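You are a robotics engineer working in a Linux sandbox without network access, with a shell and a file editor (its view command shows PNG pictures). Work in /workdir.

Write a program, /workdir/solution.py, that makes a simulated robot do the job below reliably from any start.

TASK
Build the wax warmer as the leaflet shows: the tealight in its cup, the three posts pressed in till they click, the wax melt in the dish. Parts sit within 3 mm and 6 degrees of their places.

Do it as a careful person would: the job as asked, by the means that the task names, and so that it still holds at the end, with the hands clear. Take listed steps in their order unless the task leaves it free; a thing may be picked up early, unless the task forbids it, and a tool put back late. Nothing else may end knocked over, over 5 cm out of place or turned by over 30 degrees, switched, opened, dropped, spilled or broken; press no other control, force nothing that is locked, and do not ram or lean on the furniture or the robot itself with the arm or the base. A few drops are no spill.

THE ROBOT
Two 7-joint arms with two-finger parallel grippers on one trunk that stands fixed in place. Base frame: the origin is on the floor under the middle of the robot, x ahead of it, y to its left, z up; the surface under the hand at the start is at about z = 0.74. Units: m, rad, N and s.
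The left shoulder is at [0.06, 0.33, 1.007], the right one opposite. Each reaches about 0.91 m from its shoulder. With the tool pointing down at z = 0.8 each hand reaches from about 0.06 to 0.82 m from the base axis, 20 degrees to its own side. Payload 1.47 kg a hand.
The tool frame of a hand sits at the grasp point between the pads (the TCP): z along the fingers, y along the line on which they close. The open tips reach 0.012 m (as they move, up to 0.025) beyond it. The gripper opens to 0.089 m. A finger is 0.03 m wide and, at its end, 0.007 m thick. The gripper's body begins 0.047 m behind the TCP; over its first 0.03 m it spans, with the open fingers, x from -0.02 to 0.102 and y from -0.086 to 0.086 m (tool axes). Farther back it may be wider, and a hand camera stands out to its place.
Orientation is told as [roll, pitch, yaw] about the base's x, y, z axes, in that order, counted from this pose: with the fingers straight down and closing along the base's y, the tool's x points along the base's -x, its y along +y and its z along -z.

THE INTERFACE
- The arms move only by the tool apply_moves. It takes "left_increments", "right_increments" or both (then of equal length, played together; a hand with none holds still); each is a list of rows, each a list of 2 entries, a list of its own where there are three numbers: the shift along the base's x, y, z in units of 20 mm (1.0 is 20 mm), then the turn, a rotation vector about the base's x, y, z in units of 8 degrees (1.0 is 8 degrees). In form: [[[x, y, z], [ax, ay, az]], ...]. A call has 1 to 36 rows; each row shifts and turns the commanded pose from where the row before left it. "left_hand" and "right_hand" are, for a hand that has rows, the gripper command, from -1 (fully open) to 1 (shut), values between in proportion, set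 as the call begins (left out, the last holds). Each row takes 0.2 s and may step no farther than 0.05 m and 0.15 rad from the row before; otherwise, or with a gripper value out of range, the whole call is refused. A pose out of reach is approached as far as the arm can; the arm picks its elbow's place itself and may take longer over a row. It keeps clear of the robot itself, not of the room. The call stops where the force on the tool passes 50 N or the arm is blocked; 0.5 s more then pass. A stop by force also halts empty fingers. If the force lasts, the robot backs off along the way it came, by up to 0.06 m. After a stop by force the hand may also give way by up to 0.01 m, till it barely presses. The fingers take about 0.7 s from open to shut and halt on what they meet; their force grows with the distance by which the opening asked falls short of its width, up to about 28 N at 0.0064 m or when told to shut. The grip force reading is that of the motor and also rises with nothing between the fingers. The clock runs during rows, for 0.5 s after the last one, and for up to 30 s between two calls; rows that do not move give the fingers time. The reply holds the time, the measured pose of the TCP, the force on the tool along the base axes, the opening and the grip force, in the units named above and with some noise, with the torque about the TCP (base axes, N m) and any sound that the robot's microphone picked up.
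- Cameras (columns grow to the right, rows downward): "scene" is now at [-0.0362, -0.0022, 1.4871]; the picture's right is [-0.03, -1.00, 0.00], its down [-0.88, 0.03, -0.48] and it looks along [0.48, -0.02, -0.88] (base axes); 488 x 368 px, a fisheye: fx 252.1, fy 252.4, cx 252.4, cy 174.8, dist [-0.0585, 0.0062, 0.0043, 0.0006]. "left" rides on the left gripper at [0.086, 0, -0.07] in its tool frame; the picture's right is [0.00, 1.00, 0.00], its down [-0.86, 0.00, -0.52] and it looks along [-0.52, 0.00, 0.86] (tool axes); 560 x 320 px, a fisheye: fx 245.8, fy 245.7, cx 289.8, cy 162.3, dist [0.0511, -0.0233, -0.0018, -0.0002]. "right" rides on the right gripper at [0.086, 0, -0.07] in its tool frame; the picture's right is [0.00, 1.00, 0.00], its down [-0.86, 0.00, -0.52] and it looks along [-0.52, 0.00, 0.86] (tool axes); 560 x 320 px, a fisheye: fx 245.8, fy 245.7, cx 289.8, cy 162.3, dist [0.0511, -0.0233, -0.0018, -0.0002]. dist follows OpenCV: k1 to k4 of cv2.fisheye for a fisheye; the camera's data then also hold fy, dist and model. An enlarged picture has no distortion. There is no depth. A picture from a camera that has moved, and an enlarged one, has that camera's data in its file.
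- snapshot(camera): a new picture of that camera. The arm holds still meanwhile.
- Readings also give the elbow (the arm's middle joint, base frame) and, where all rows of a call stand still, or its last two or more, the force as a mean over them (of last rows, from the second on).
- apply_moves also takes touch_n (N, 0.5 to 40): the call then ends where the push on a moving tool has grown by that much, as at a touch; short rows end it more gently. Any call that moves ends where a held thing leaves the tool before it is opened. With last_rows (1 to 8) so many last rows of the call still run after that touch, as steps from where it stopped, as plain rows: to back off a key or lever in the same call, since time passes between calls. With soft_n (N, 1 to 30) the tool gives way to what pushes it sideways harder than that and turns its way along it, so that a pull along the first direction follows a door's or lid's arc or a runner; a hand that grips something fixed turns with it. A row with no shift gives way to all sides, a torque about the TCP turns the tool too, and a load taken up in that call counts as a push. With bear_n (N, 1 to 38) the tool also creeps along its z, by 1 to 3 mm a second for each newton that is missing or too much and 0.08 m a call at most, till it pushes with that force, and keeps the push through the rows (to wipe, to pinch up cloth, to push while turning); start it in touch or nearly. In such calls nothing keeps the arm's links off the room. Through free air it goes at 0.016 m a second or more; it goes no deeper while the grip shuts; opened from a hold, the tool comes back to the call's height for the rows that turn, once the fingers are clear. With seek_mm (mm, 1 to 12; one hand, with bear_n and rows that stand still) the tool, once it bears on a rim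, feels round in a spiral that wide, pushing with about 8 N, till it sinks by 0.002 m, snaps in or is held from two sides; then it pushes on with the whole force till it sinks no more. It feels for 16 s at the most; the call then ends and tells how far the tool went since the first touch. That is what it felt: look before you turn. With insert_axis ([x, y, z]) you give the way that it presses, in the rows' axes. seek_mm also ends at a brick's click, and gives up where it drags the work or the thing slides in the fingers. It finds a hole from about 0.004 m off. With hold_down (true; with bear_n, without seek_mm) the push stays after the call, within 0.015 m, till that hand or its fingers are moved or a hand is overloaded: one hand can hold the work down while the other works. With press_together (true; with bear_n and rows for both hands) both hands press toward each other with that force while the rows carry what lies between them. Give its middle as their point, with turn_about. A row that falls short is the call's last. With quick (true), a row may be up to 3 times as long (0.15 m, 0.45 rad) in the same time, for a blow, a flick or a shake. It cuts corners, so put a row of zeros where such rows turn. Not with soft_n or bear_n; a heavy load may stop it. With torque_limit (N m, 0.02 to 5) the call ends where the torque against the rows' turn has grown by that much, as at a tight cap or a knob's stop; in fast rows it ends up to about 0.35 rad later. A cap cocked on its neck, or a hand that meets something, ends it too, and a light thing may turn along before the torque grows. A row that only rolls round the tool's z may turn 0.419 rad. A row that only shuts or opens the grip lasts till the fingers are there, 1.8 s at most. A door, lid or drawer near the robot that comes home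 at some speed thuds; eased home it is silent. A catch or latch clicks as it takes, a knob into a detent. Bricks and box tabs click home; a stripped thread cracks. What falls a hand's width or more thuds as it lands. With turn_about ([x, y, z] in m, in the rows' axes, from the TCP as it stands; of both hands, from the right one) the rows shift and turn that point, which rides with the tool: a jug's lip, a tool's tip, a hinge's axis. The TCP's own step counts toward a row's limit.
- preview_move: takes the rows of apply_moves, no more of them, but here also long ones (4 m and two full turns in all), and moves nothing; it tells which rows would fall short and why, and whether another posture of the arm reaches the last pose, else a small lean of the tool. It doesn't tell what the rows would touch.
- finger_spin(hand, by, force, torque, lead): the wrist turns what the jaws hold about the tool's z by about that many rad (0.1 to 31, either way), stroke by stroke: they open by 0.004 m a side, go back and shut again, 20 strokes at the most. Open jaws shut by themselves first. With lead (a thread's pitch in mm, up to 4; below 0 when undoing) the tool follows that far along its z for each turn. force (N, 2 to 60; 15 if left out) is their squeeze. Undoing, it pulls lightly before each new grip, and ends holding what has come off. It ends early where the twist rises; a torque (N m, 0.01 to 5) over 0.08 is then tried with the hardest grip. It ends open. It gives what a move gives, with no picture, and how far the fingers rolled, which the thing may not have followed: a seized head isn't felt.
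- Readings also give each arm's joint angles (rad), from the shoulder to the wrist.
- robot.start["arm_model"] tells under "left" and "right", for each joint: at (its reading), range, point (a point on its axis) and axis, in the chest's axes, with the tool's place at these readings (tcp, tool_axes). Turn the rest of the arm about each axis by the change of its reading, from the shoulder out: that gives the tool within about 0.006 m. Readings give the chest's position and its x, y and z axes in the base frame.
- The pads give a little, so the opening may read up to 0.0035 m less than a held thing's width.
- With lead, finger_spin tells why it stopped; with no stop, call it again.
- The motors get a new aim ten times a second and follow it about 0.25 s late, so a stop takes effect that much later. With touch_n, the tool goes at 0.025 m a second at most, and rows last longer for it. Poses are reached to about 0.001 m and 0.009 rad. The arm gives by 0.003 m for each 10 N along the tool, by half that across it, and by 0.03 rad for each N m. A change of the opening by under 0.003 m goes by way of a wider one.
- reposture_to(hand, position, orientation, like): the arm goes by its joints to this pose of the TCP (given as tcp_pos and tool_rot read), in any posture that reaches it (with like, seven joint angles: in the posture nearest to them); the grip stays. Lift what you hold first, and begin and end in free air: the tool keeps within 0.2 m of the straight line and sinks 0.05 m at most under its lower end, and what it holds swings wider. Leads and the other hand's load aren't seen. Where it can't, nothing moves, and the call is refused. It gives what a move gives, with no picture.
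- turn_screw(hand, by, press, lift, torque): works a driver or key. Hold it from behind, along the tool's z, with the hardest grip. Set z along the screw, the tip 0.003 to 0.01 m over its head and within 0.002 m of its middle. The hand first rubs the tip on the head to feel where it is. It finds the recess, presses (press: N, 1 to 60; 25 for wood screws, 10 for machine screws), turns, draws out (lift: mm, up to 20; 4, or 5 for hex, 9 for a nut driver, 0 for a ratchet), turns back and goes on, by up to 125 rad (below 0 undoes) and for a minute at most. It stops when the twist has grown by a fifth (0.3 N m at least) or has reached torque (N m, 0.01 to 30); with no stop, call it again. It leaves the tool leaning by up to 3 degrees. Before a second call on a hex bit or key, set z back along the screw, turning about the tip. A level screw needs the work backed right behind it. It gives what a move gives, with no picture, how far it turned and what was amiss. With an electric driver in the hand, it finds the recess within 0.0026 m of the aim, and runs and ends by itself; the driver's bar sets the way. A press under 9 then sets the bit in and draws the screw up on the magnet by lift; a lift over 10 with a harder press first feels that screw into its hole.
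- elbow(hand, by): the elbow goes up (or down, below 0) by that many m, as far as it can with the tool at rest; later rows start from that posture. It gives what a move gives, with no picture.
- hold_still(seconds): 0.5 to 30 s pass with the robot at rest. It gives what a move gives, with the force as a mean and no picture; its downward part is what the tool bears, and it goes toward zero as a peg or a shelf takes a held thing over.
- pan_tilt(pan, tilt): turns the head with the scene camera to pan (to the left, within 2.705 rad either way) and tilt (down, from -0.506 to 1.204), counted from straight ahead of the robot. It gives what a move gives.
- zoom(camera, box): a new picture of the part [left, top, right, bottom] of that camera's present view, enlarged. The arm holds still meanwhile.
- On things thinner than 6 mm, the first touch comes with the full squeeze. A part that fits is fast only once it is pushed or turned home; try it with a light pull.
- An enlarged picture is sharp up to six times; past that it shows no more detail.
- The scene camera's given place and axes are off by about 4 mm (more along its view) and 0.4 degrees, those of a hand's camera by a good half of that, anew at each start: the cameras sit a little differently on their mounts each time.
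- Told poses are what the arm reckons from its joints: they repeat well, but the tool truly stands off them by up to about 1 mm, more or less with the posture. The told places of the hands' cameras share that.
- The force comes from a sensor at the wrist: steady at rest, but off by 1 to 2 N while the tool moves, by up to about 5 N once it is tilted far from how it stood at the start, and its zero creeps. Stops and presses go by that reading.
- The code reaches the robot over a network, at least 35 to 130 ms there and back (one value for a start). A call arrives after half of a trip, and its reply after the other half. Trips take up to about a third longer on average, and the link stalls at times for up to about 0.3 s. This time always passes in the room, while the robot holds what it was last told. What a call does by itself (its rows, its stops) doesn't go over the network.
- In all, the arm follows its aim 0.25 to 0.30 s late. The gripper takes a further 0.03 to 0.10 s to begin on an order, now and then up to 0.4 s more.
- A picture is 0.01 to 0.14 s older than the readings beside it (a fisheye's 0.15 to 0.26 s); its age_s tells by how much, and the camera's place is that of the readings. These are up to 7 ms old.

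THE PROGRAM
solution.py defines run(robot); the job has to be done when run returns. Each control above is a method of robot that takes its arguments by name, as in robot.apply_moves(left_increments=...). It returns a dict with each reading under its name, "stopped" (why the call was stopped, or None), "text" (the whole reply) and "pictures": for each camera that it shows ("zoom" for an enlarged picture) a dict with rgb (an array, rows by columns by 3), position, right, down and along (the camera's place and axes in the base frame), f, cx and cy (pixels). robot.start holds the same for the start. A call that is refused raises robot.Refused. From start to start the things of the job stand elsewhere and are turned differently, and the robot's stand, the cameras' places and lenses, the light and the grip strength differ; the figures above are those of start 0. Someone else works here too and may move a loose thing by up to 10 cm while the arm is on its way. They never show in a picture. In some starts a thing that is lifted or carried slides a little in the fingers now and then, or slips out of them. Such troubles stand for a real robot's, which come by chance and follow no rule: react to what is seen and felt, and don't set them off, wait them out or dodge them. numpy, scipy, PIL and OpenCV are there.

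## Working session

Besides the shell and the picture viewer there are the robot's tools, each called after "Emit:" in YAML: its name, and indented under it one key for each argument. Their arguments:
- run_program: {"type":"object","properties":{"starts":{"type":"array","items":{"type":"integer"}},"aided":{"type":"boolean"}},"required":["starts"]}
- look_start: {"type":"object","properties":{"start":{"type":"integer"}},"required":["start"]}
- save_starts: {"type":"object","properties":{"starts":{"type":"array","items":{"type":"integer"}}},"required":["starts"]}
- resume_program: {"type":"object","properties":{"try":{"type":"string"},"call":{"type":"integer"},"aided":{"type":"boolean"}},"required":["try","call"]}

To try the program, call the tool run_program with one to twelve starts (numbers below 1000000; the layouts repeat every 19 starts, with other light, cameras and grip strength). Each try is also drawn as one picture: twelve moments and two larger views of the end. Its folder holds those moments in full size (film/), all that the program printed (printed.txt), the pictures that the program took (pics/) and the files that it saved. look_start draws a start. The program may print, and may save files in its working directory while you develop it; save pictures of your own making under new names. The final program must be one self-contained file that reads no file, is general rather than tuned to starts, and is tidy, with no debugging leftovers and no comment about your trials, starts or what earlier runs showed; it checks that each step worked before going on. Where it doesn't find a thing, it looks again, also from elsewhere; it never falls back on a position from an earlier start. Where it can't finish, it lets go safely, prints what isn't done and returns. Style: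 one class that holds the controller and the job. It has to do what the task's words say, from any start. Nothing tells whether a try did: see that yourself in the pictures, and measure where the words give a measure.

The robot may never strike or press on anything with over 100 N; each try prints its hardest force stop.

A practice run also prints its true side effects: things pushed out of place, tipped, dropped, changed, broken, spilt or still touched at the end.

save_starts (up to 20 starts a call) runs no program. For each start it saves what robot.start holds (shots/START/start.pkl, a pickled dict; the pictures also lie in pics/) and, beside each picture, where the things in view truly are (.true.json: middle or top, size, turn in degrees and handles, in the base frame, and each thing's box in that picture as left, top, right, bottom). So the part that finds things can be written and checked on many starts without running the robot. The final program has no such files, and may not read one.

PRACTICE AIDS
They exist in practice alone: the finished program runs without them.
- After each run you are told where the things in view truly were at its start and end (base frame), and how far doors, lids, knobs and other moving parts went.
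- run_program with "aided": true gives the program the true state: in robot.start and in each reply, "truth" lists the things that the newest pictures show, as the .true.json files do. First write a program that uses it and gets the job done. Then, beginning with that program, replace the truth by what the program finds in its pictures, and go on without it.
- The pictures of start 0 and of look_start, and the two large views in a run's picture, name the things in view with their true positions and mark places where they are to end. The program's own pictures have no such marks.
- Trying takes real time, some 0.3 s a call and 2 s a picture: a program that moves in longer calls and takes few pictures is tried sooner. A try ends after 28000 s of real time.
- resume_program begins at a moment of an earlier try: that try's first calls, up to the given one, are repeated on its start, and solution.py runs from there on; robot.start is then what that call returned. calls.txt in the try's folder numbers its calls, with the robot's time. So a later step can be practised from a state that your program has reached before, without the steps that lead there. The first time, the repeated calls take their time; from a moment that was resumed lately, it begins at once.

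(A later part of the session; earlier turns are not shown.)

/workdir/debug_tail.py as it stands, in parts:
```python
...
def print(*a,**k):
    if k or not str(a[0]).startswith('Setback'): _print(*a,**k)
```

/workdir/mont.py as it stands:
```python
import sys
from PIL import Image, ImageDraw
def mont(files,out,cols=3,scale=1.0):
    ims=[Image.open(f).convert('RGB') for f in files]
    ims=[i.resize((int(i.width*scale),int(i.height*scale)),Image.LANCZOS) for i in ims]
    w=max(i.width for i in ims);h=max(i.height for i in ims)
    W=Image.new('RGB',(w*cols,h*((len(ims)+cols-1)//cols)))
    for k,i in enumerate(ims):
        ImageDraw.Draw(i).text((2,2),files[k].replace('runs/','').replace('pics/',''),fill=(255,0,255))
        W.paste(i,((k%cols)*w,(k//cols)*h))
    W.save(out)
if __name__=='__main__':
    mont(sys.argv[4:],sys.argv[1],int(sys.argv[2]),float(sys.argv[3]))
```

View /workdir/pics/m.png

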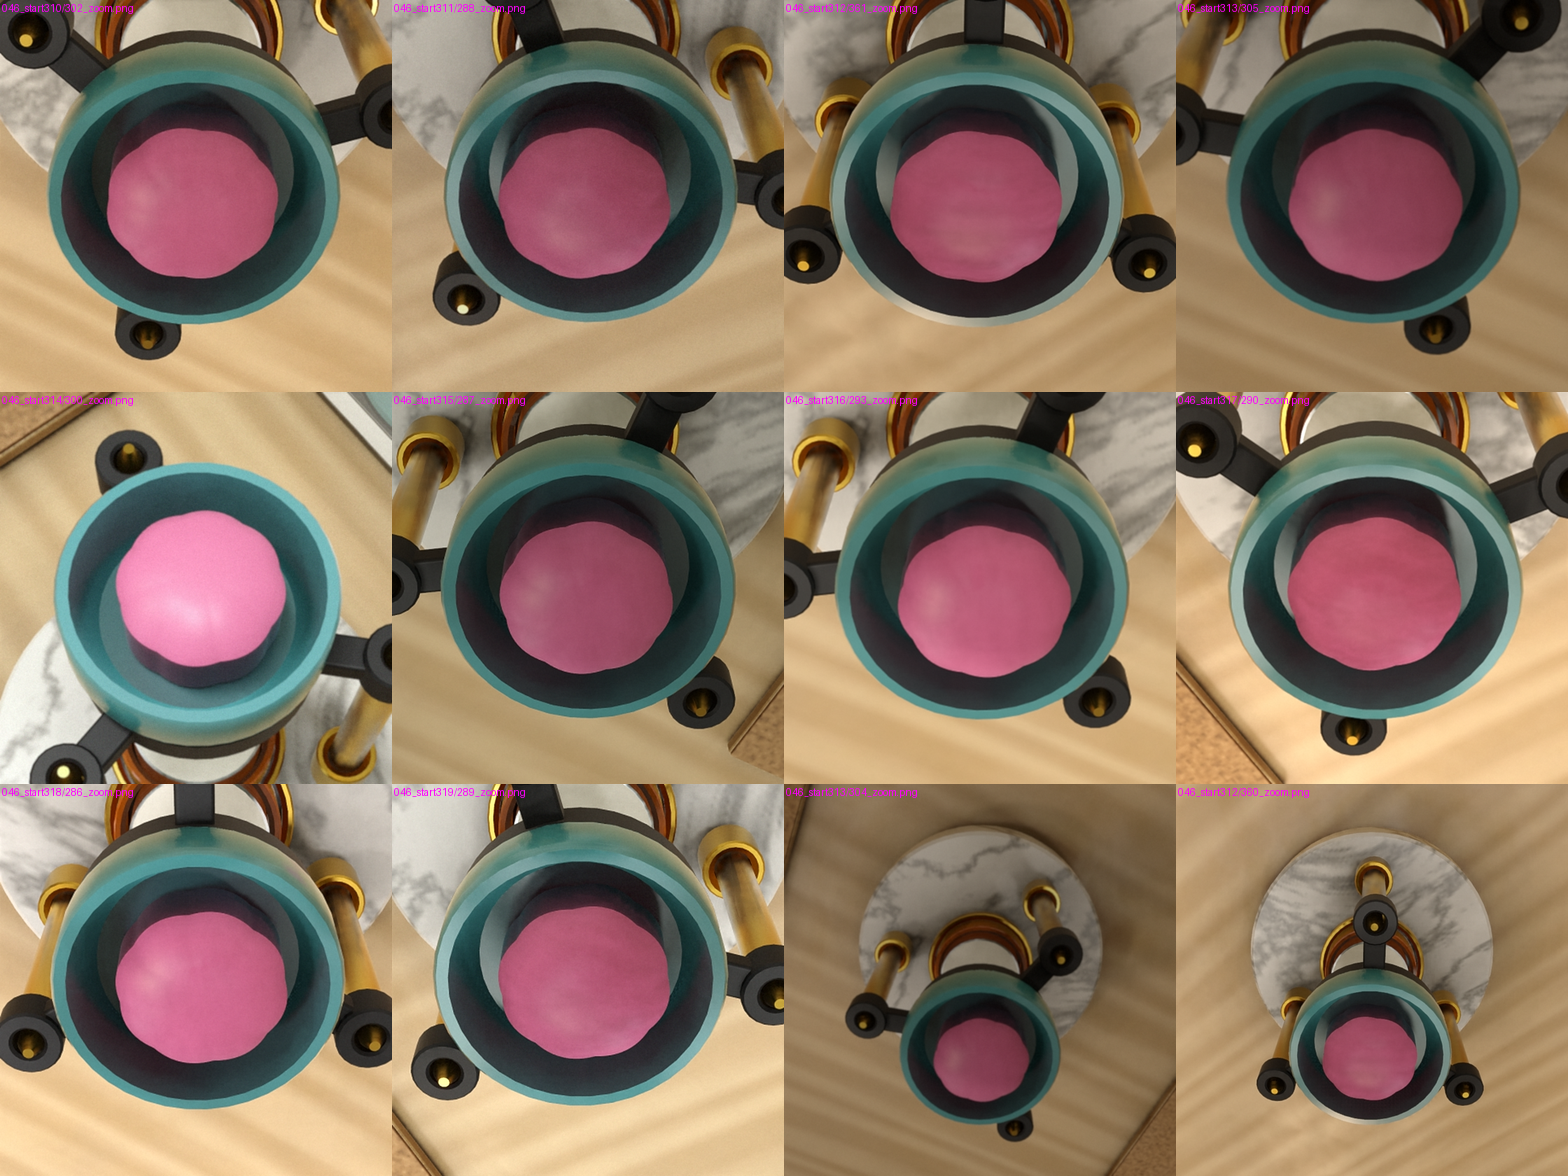

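View /workdir/pics/m2.png

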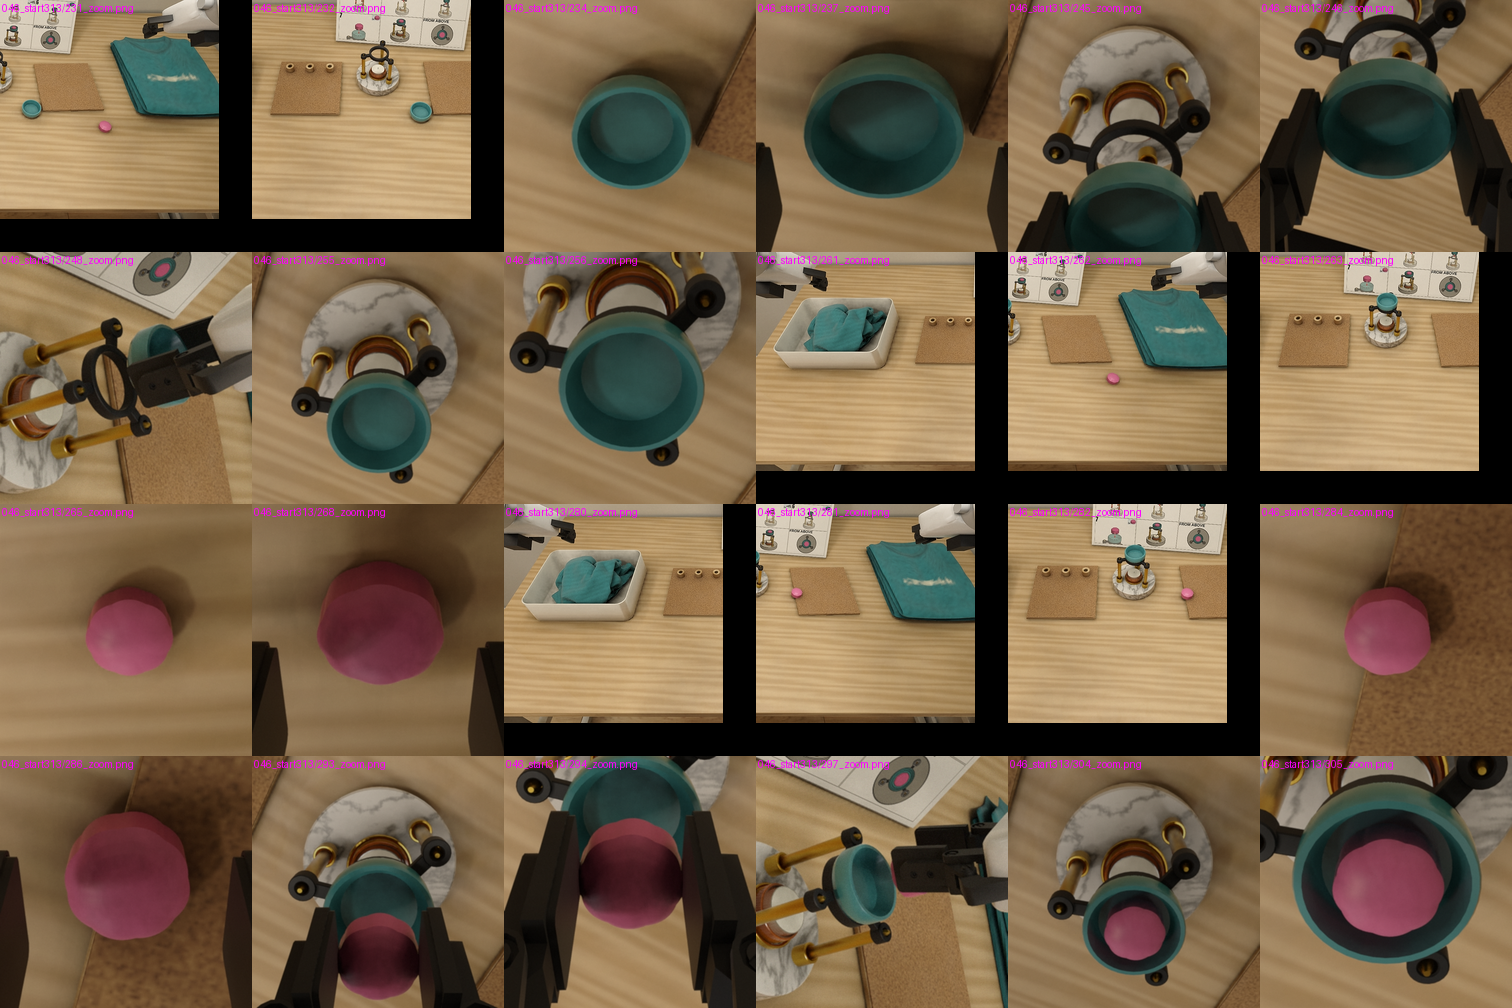

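```bash
cd /workdir && python - <<'E'
import glob
from mont import mont
fs=[]
for d in sorted(glob.glob('runs/045_start*'))+sorted(glob.glob('runs/046_start*')):
    z=sorted(glob.glob(d+'/pics/*_zoom.png'),key=lambda f:int(f.split('/')[-1].split('_')[0]))
    from PIL import Image
    import numpy as np
    # last 560px hand close-up before any teal dish close-up
    pick=None
    for f in z:
        im=Image.open(f).convert('RGB')
        if im.size!=(560,560): continue
        a=np.asarray(im).astype(int)[200:360,200:360]
        teal=((a[...,1]>a[...,0]+12)&(a[...,2]>a[...,0]+8)).mean()
        if teal>0.5 and int(f.split('/')[-1].split('_')[0])>180: break
        pick=f
    fs.append(pick)
mont(fs,'pics/m.png',5,0.55)
z=sorted(glob.glob('runs/046_start312/pics/*_zoom.png'),key=lambda f:int(f.split('/')[-1].split('_')[0]))
z=[f for f in z if 135<int(f.split('/')[-1].split('_')[0])<270]
print(len(z))
mont(z[:48],'pics/m2.png',8,0.35)
E
```

```text
41
```

View /workdir/pics/m.png

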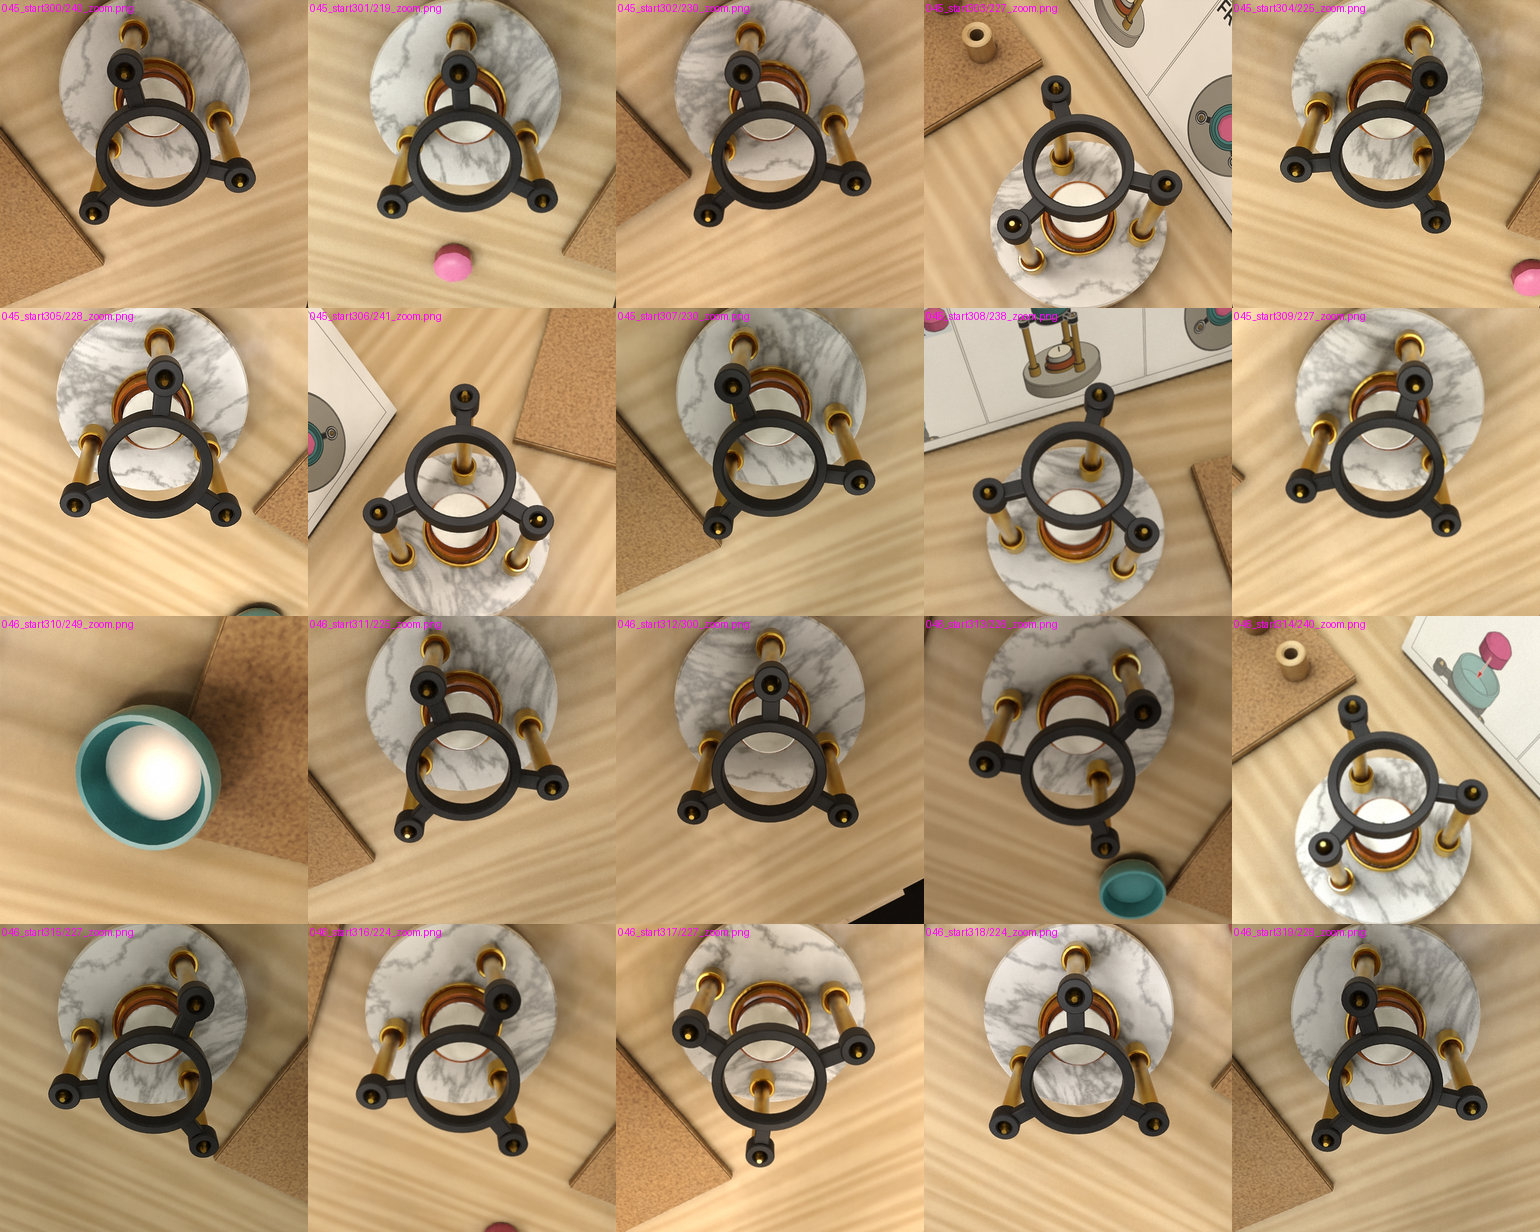

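View /workdir/pics/m2.png

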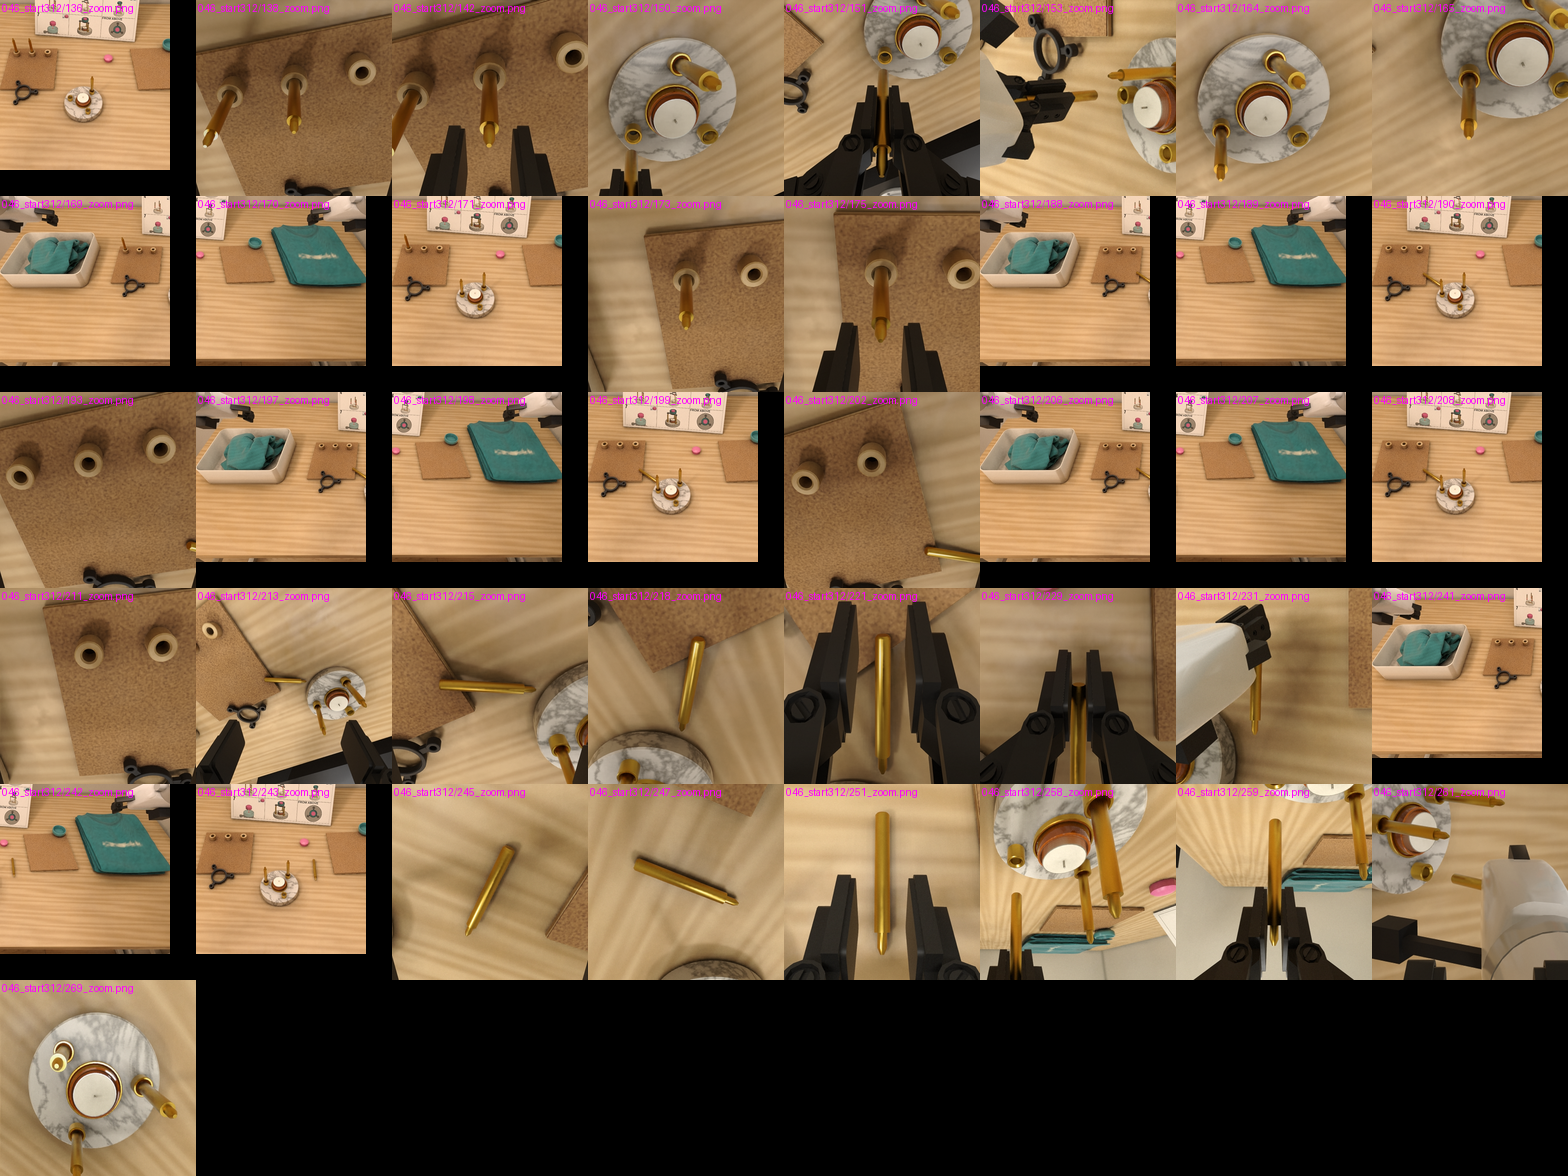

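```bash
cd /workdir && python - <<'E'
import glob, numpy as np
from PIL import Image
from mont import mont
fs=[]
num=lambda f:int(f.split('/')[-1].split('_')[0])
for d in sorted(glob.glob('runs/045_start*'))+sorted(glob.glob('runs/046_start*')):
    best=(-1,None)
    for f in sorted(glob.glob(d+'/pics/*_zoom.png'),key=num):
        if not 105<num(f)<190: continue
        im=Image.open(f).convert('RGB')
        if im.size!=(560,560): continue
        s=np.asarray(im.convert('HSV')).astype(int)[130:430,130:430]
        sc=((s[...,1]<60)&(s[...,2]>90)).mean()
        best=max(best,(sc,f))
    fs.append(best[1])
mont(fs,'pics/m.png',5,0.55)
E
cmp solution.py runs/046_start319/solution.py && cmp solution.py runs/045_start300/solution.py && echo "solution.py is the tested file"; grep -n -E "open\(|truth|pickle|imwrite|\.save\(" solution.py; grep -n -E "^(class|def|import|from) " solution.py
```

```text
solution.py is the tested file
6:from contextlib import suppress
7:from functools import cache
8:from itertools import islice, product
9:from types import SimpleNamespace as Record
11:import cv2
12:import numpy as np
13:from scipy import ndimage
14:from scipy.spatial.transform import Rotation
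26:def pose(position=(0, 0, 0), turn=(0, 0, 0)):
34:def inverse(frame):
38:def transform(frame, points):
42:def shifted(frame, shift):
46:def difference(start, end):
52:def between(start, end, share):
57:def unit(vectors):
61:def angle(first, second):
65:def is_near(point, places, reach):
69:def pointed(frame, axis):
75:def yawed(degrees):
79:def hand_pose(position, heading, lean):
91:def lathe(profile, edges, places=((0, 0, 0),), ripple=0.0):
102:def placed(shape, offset):
106:def triple(radius, height):
141:def distance_to(shape, points):
153:def circle_edge(solid, corner):
164:def side_edges(solid, eye):
180:def outline(shape, eye):
191:def behind_shape(shape, points, eye):
206:def span_in_box(low, high, points, rays):
218:def tints(rgb):
223:def make_camera(picture):
231:def make_view(picture, camera):
243:def project(view, points):
253:def pixel_size(view, point):
257:def sample(image, pixels):
264:def in_picture(view, pixels, margin=3):
270:def edge_strength(change, colour):
278:def screened(view, points):
286:def seen_edges(shape, frame, view):
297:def edge_peaks(view, pixels, normals, reach):
311:def freedom(shift, turn, axes=np.eye(3)):
317:def twisted(frame, twist, pivot):
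321:def refine(shape, start, view, leeway, pivot=None, widths=(6, 3, 1.5, 1)):
368:def likeness(tint, kind):
376:def extent(kind):
382:def middle_of(kind):
386:def size_of(kind):
392:def turns_of(step):
397:def skin(kind):
408:def flesh(kind):
413:def attitudes(kind, tilts):
422:def lowest_point(kind, frame):
426:def resting_guesses(kind, tilts, eye, point, level):
433:def evidence_maps(view, kind, scale):
444:def colour_share(kind, shape, frame, view):
455:def votes_for(kind, shape, guesses, view, reach):
479:def best_slid(kind, shape, guesses, view, reach):
483:def search(kind, guesses, view, reach, leeway, shape=None):
496:def evidence(shape, frame, view, score):
501:def locate(kind, shape, view, point, reach, level=CHART_LEVEL):
516:def steady_posts(frame, view, level):
527:def steady_post_fit(frames, views, level):
540:def triangulate(kind, frame, first, second):
560:def with_true_top(kind, frame, view):
575:def rested(kind, frame, view, levels, tolerance):
588:def held_pose(kind, expected, own, side):
612:def most_central(views, point):
618:def chart(views):
629:def disc(diameter):
633:def patches(mask, width):
639:def covered_by(parts, eye):
650:def relief(tint, covered):
666:def cut_back(heights, post):
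675:def likely_spots(tint, kind, allowed, count):
686:def make_arm(model, chest):
693:def arm_state(arm, joints):
705:def joints_for(arm, joints, goal):
716:def steps_along(path, shift, turn=0.14):
724:def joints_after(arm, joints, path):
735:def strain(arm, tools):
754:def open_finger_outline():
760:def tip_reach(opening):
765:def finger_boxes(opening):
774:def box_skin(low, high, spacing):
780:def pad_points(opening):
784:def body_boxes(opening):
792:def body_points(opening, margin):
797:def gripper_points(opening):
803:def gripper_screen(tool, opening):
813:def shape_screen(shape, frame):
817:def upright_grasps(kind, tips):
829:def fallen_grasps(kind):
837:def lying_post_grasps():
848:def grasps(kind):
859:def fingertip_places(kind, frame, slide):
870:def fingertip_poses(contact, aside):
878:def look_poses(arm, target, distance):
903:class Setback(Exception):
910:def make_part(kind):
915:class WaxWarmerJob:
1633:def run(robot):
```

View /workdir/pics/m.png

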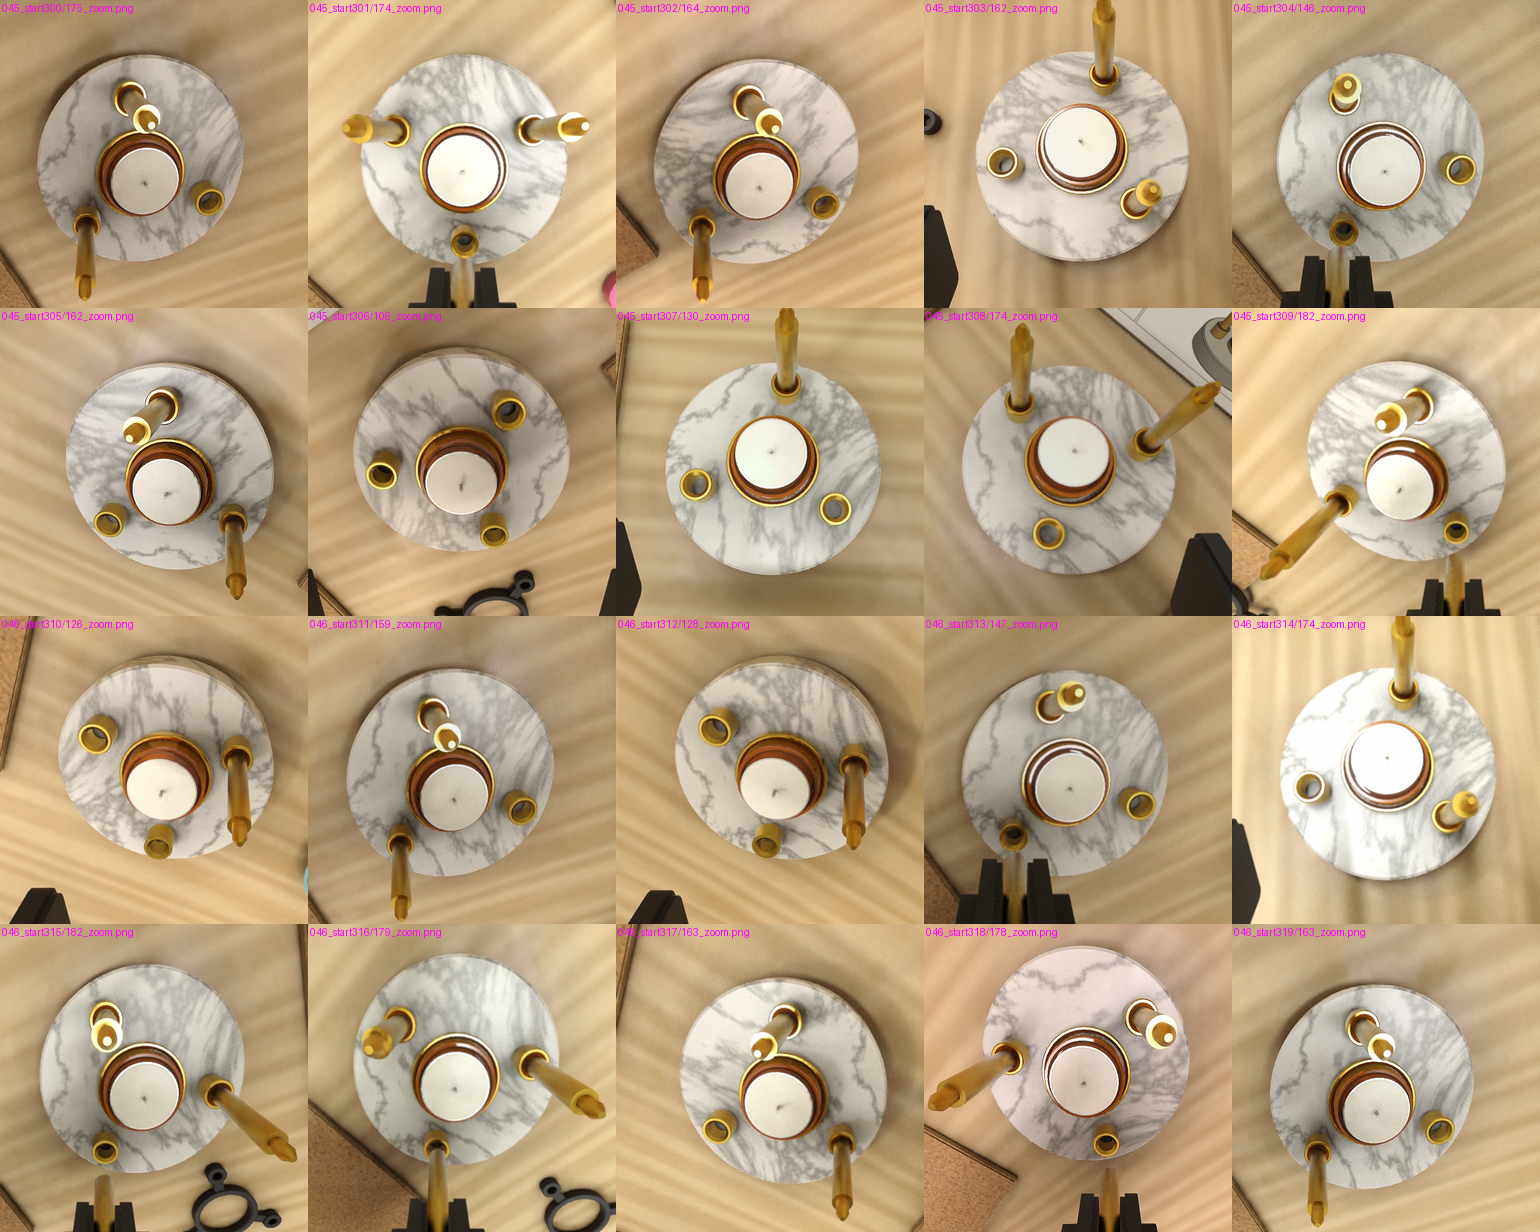

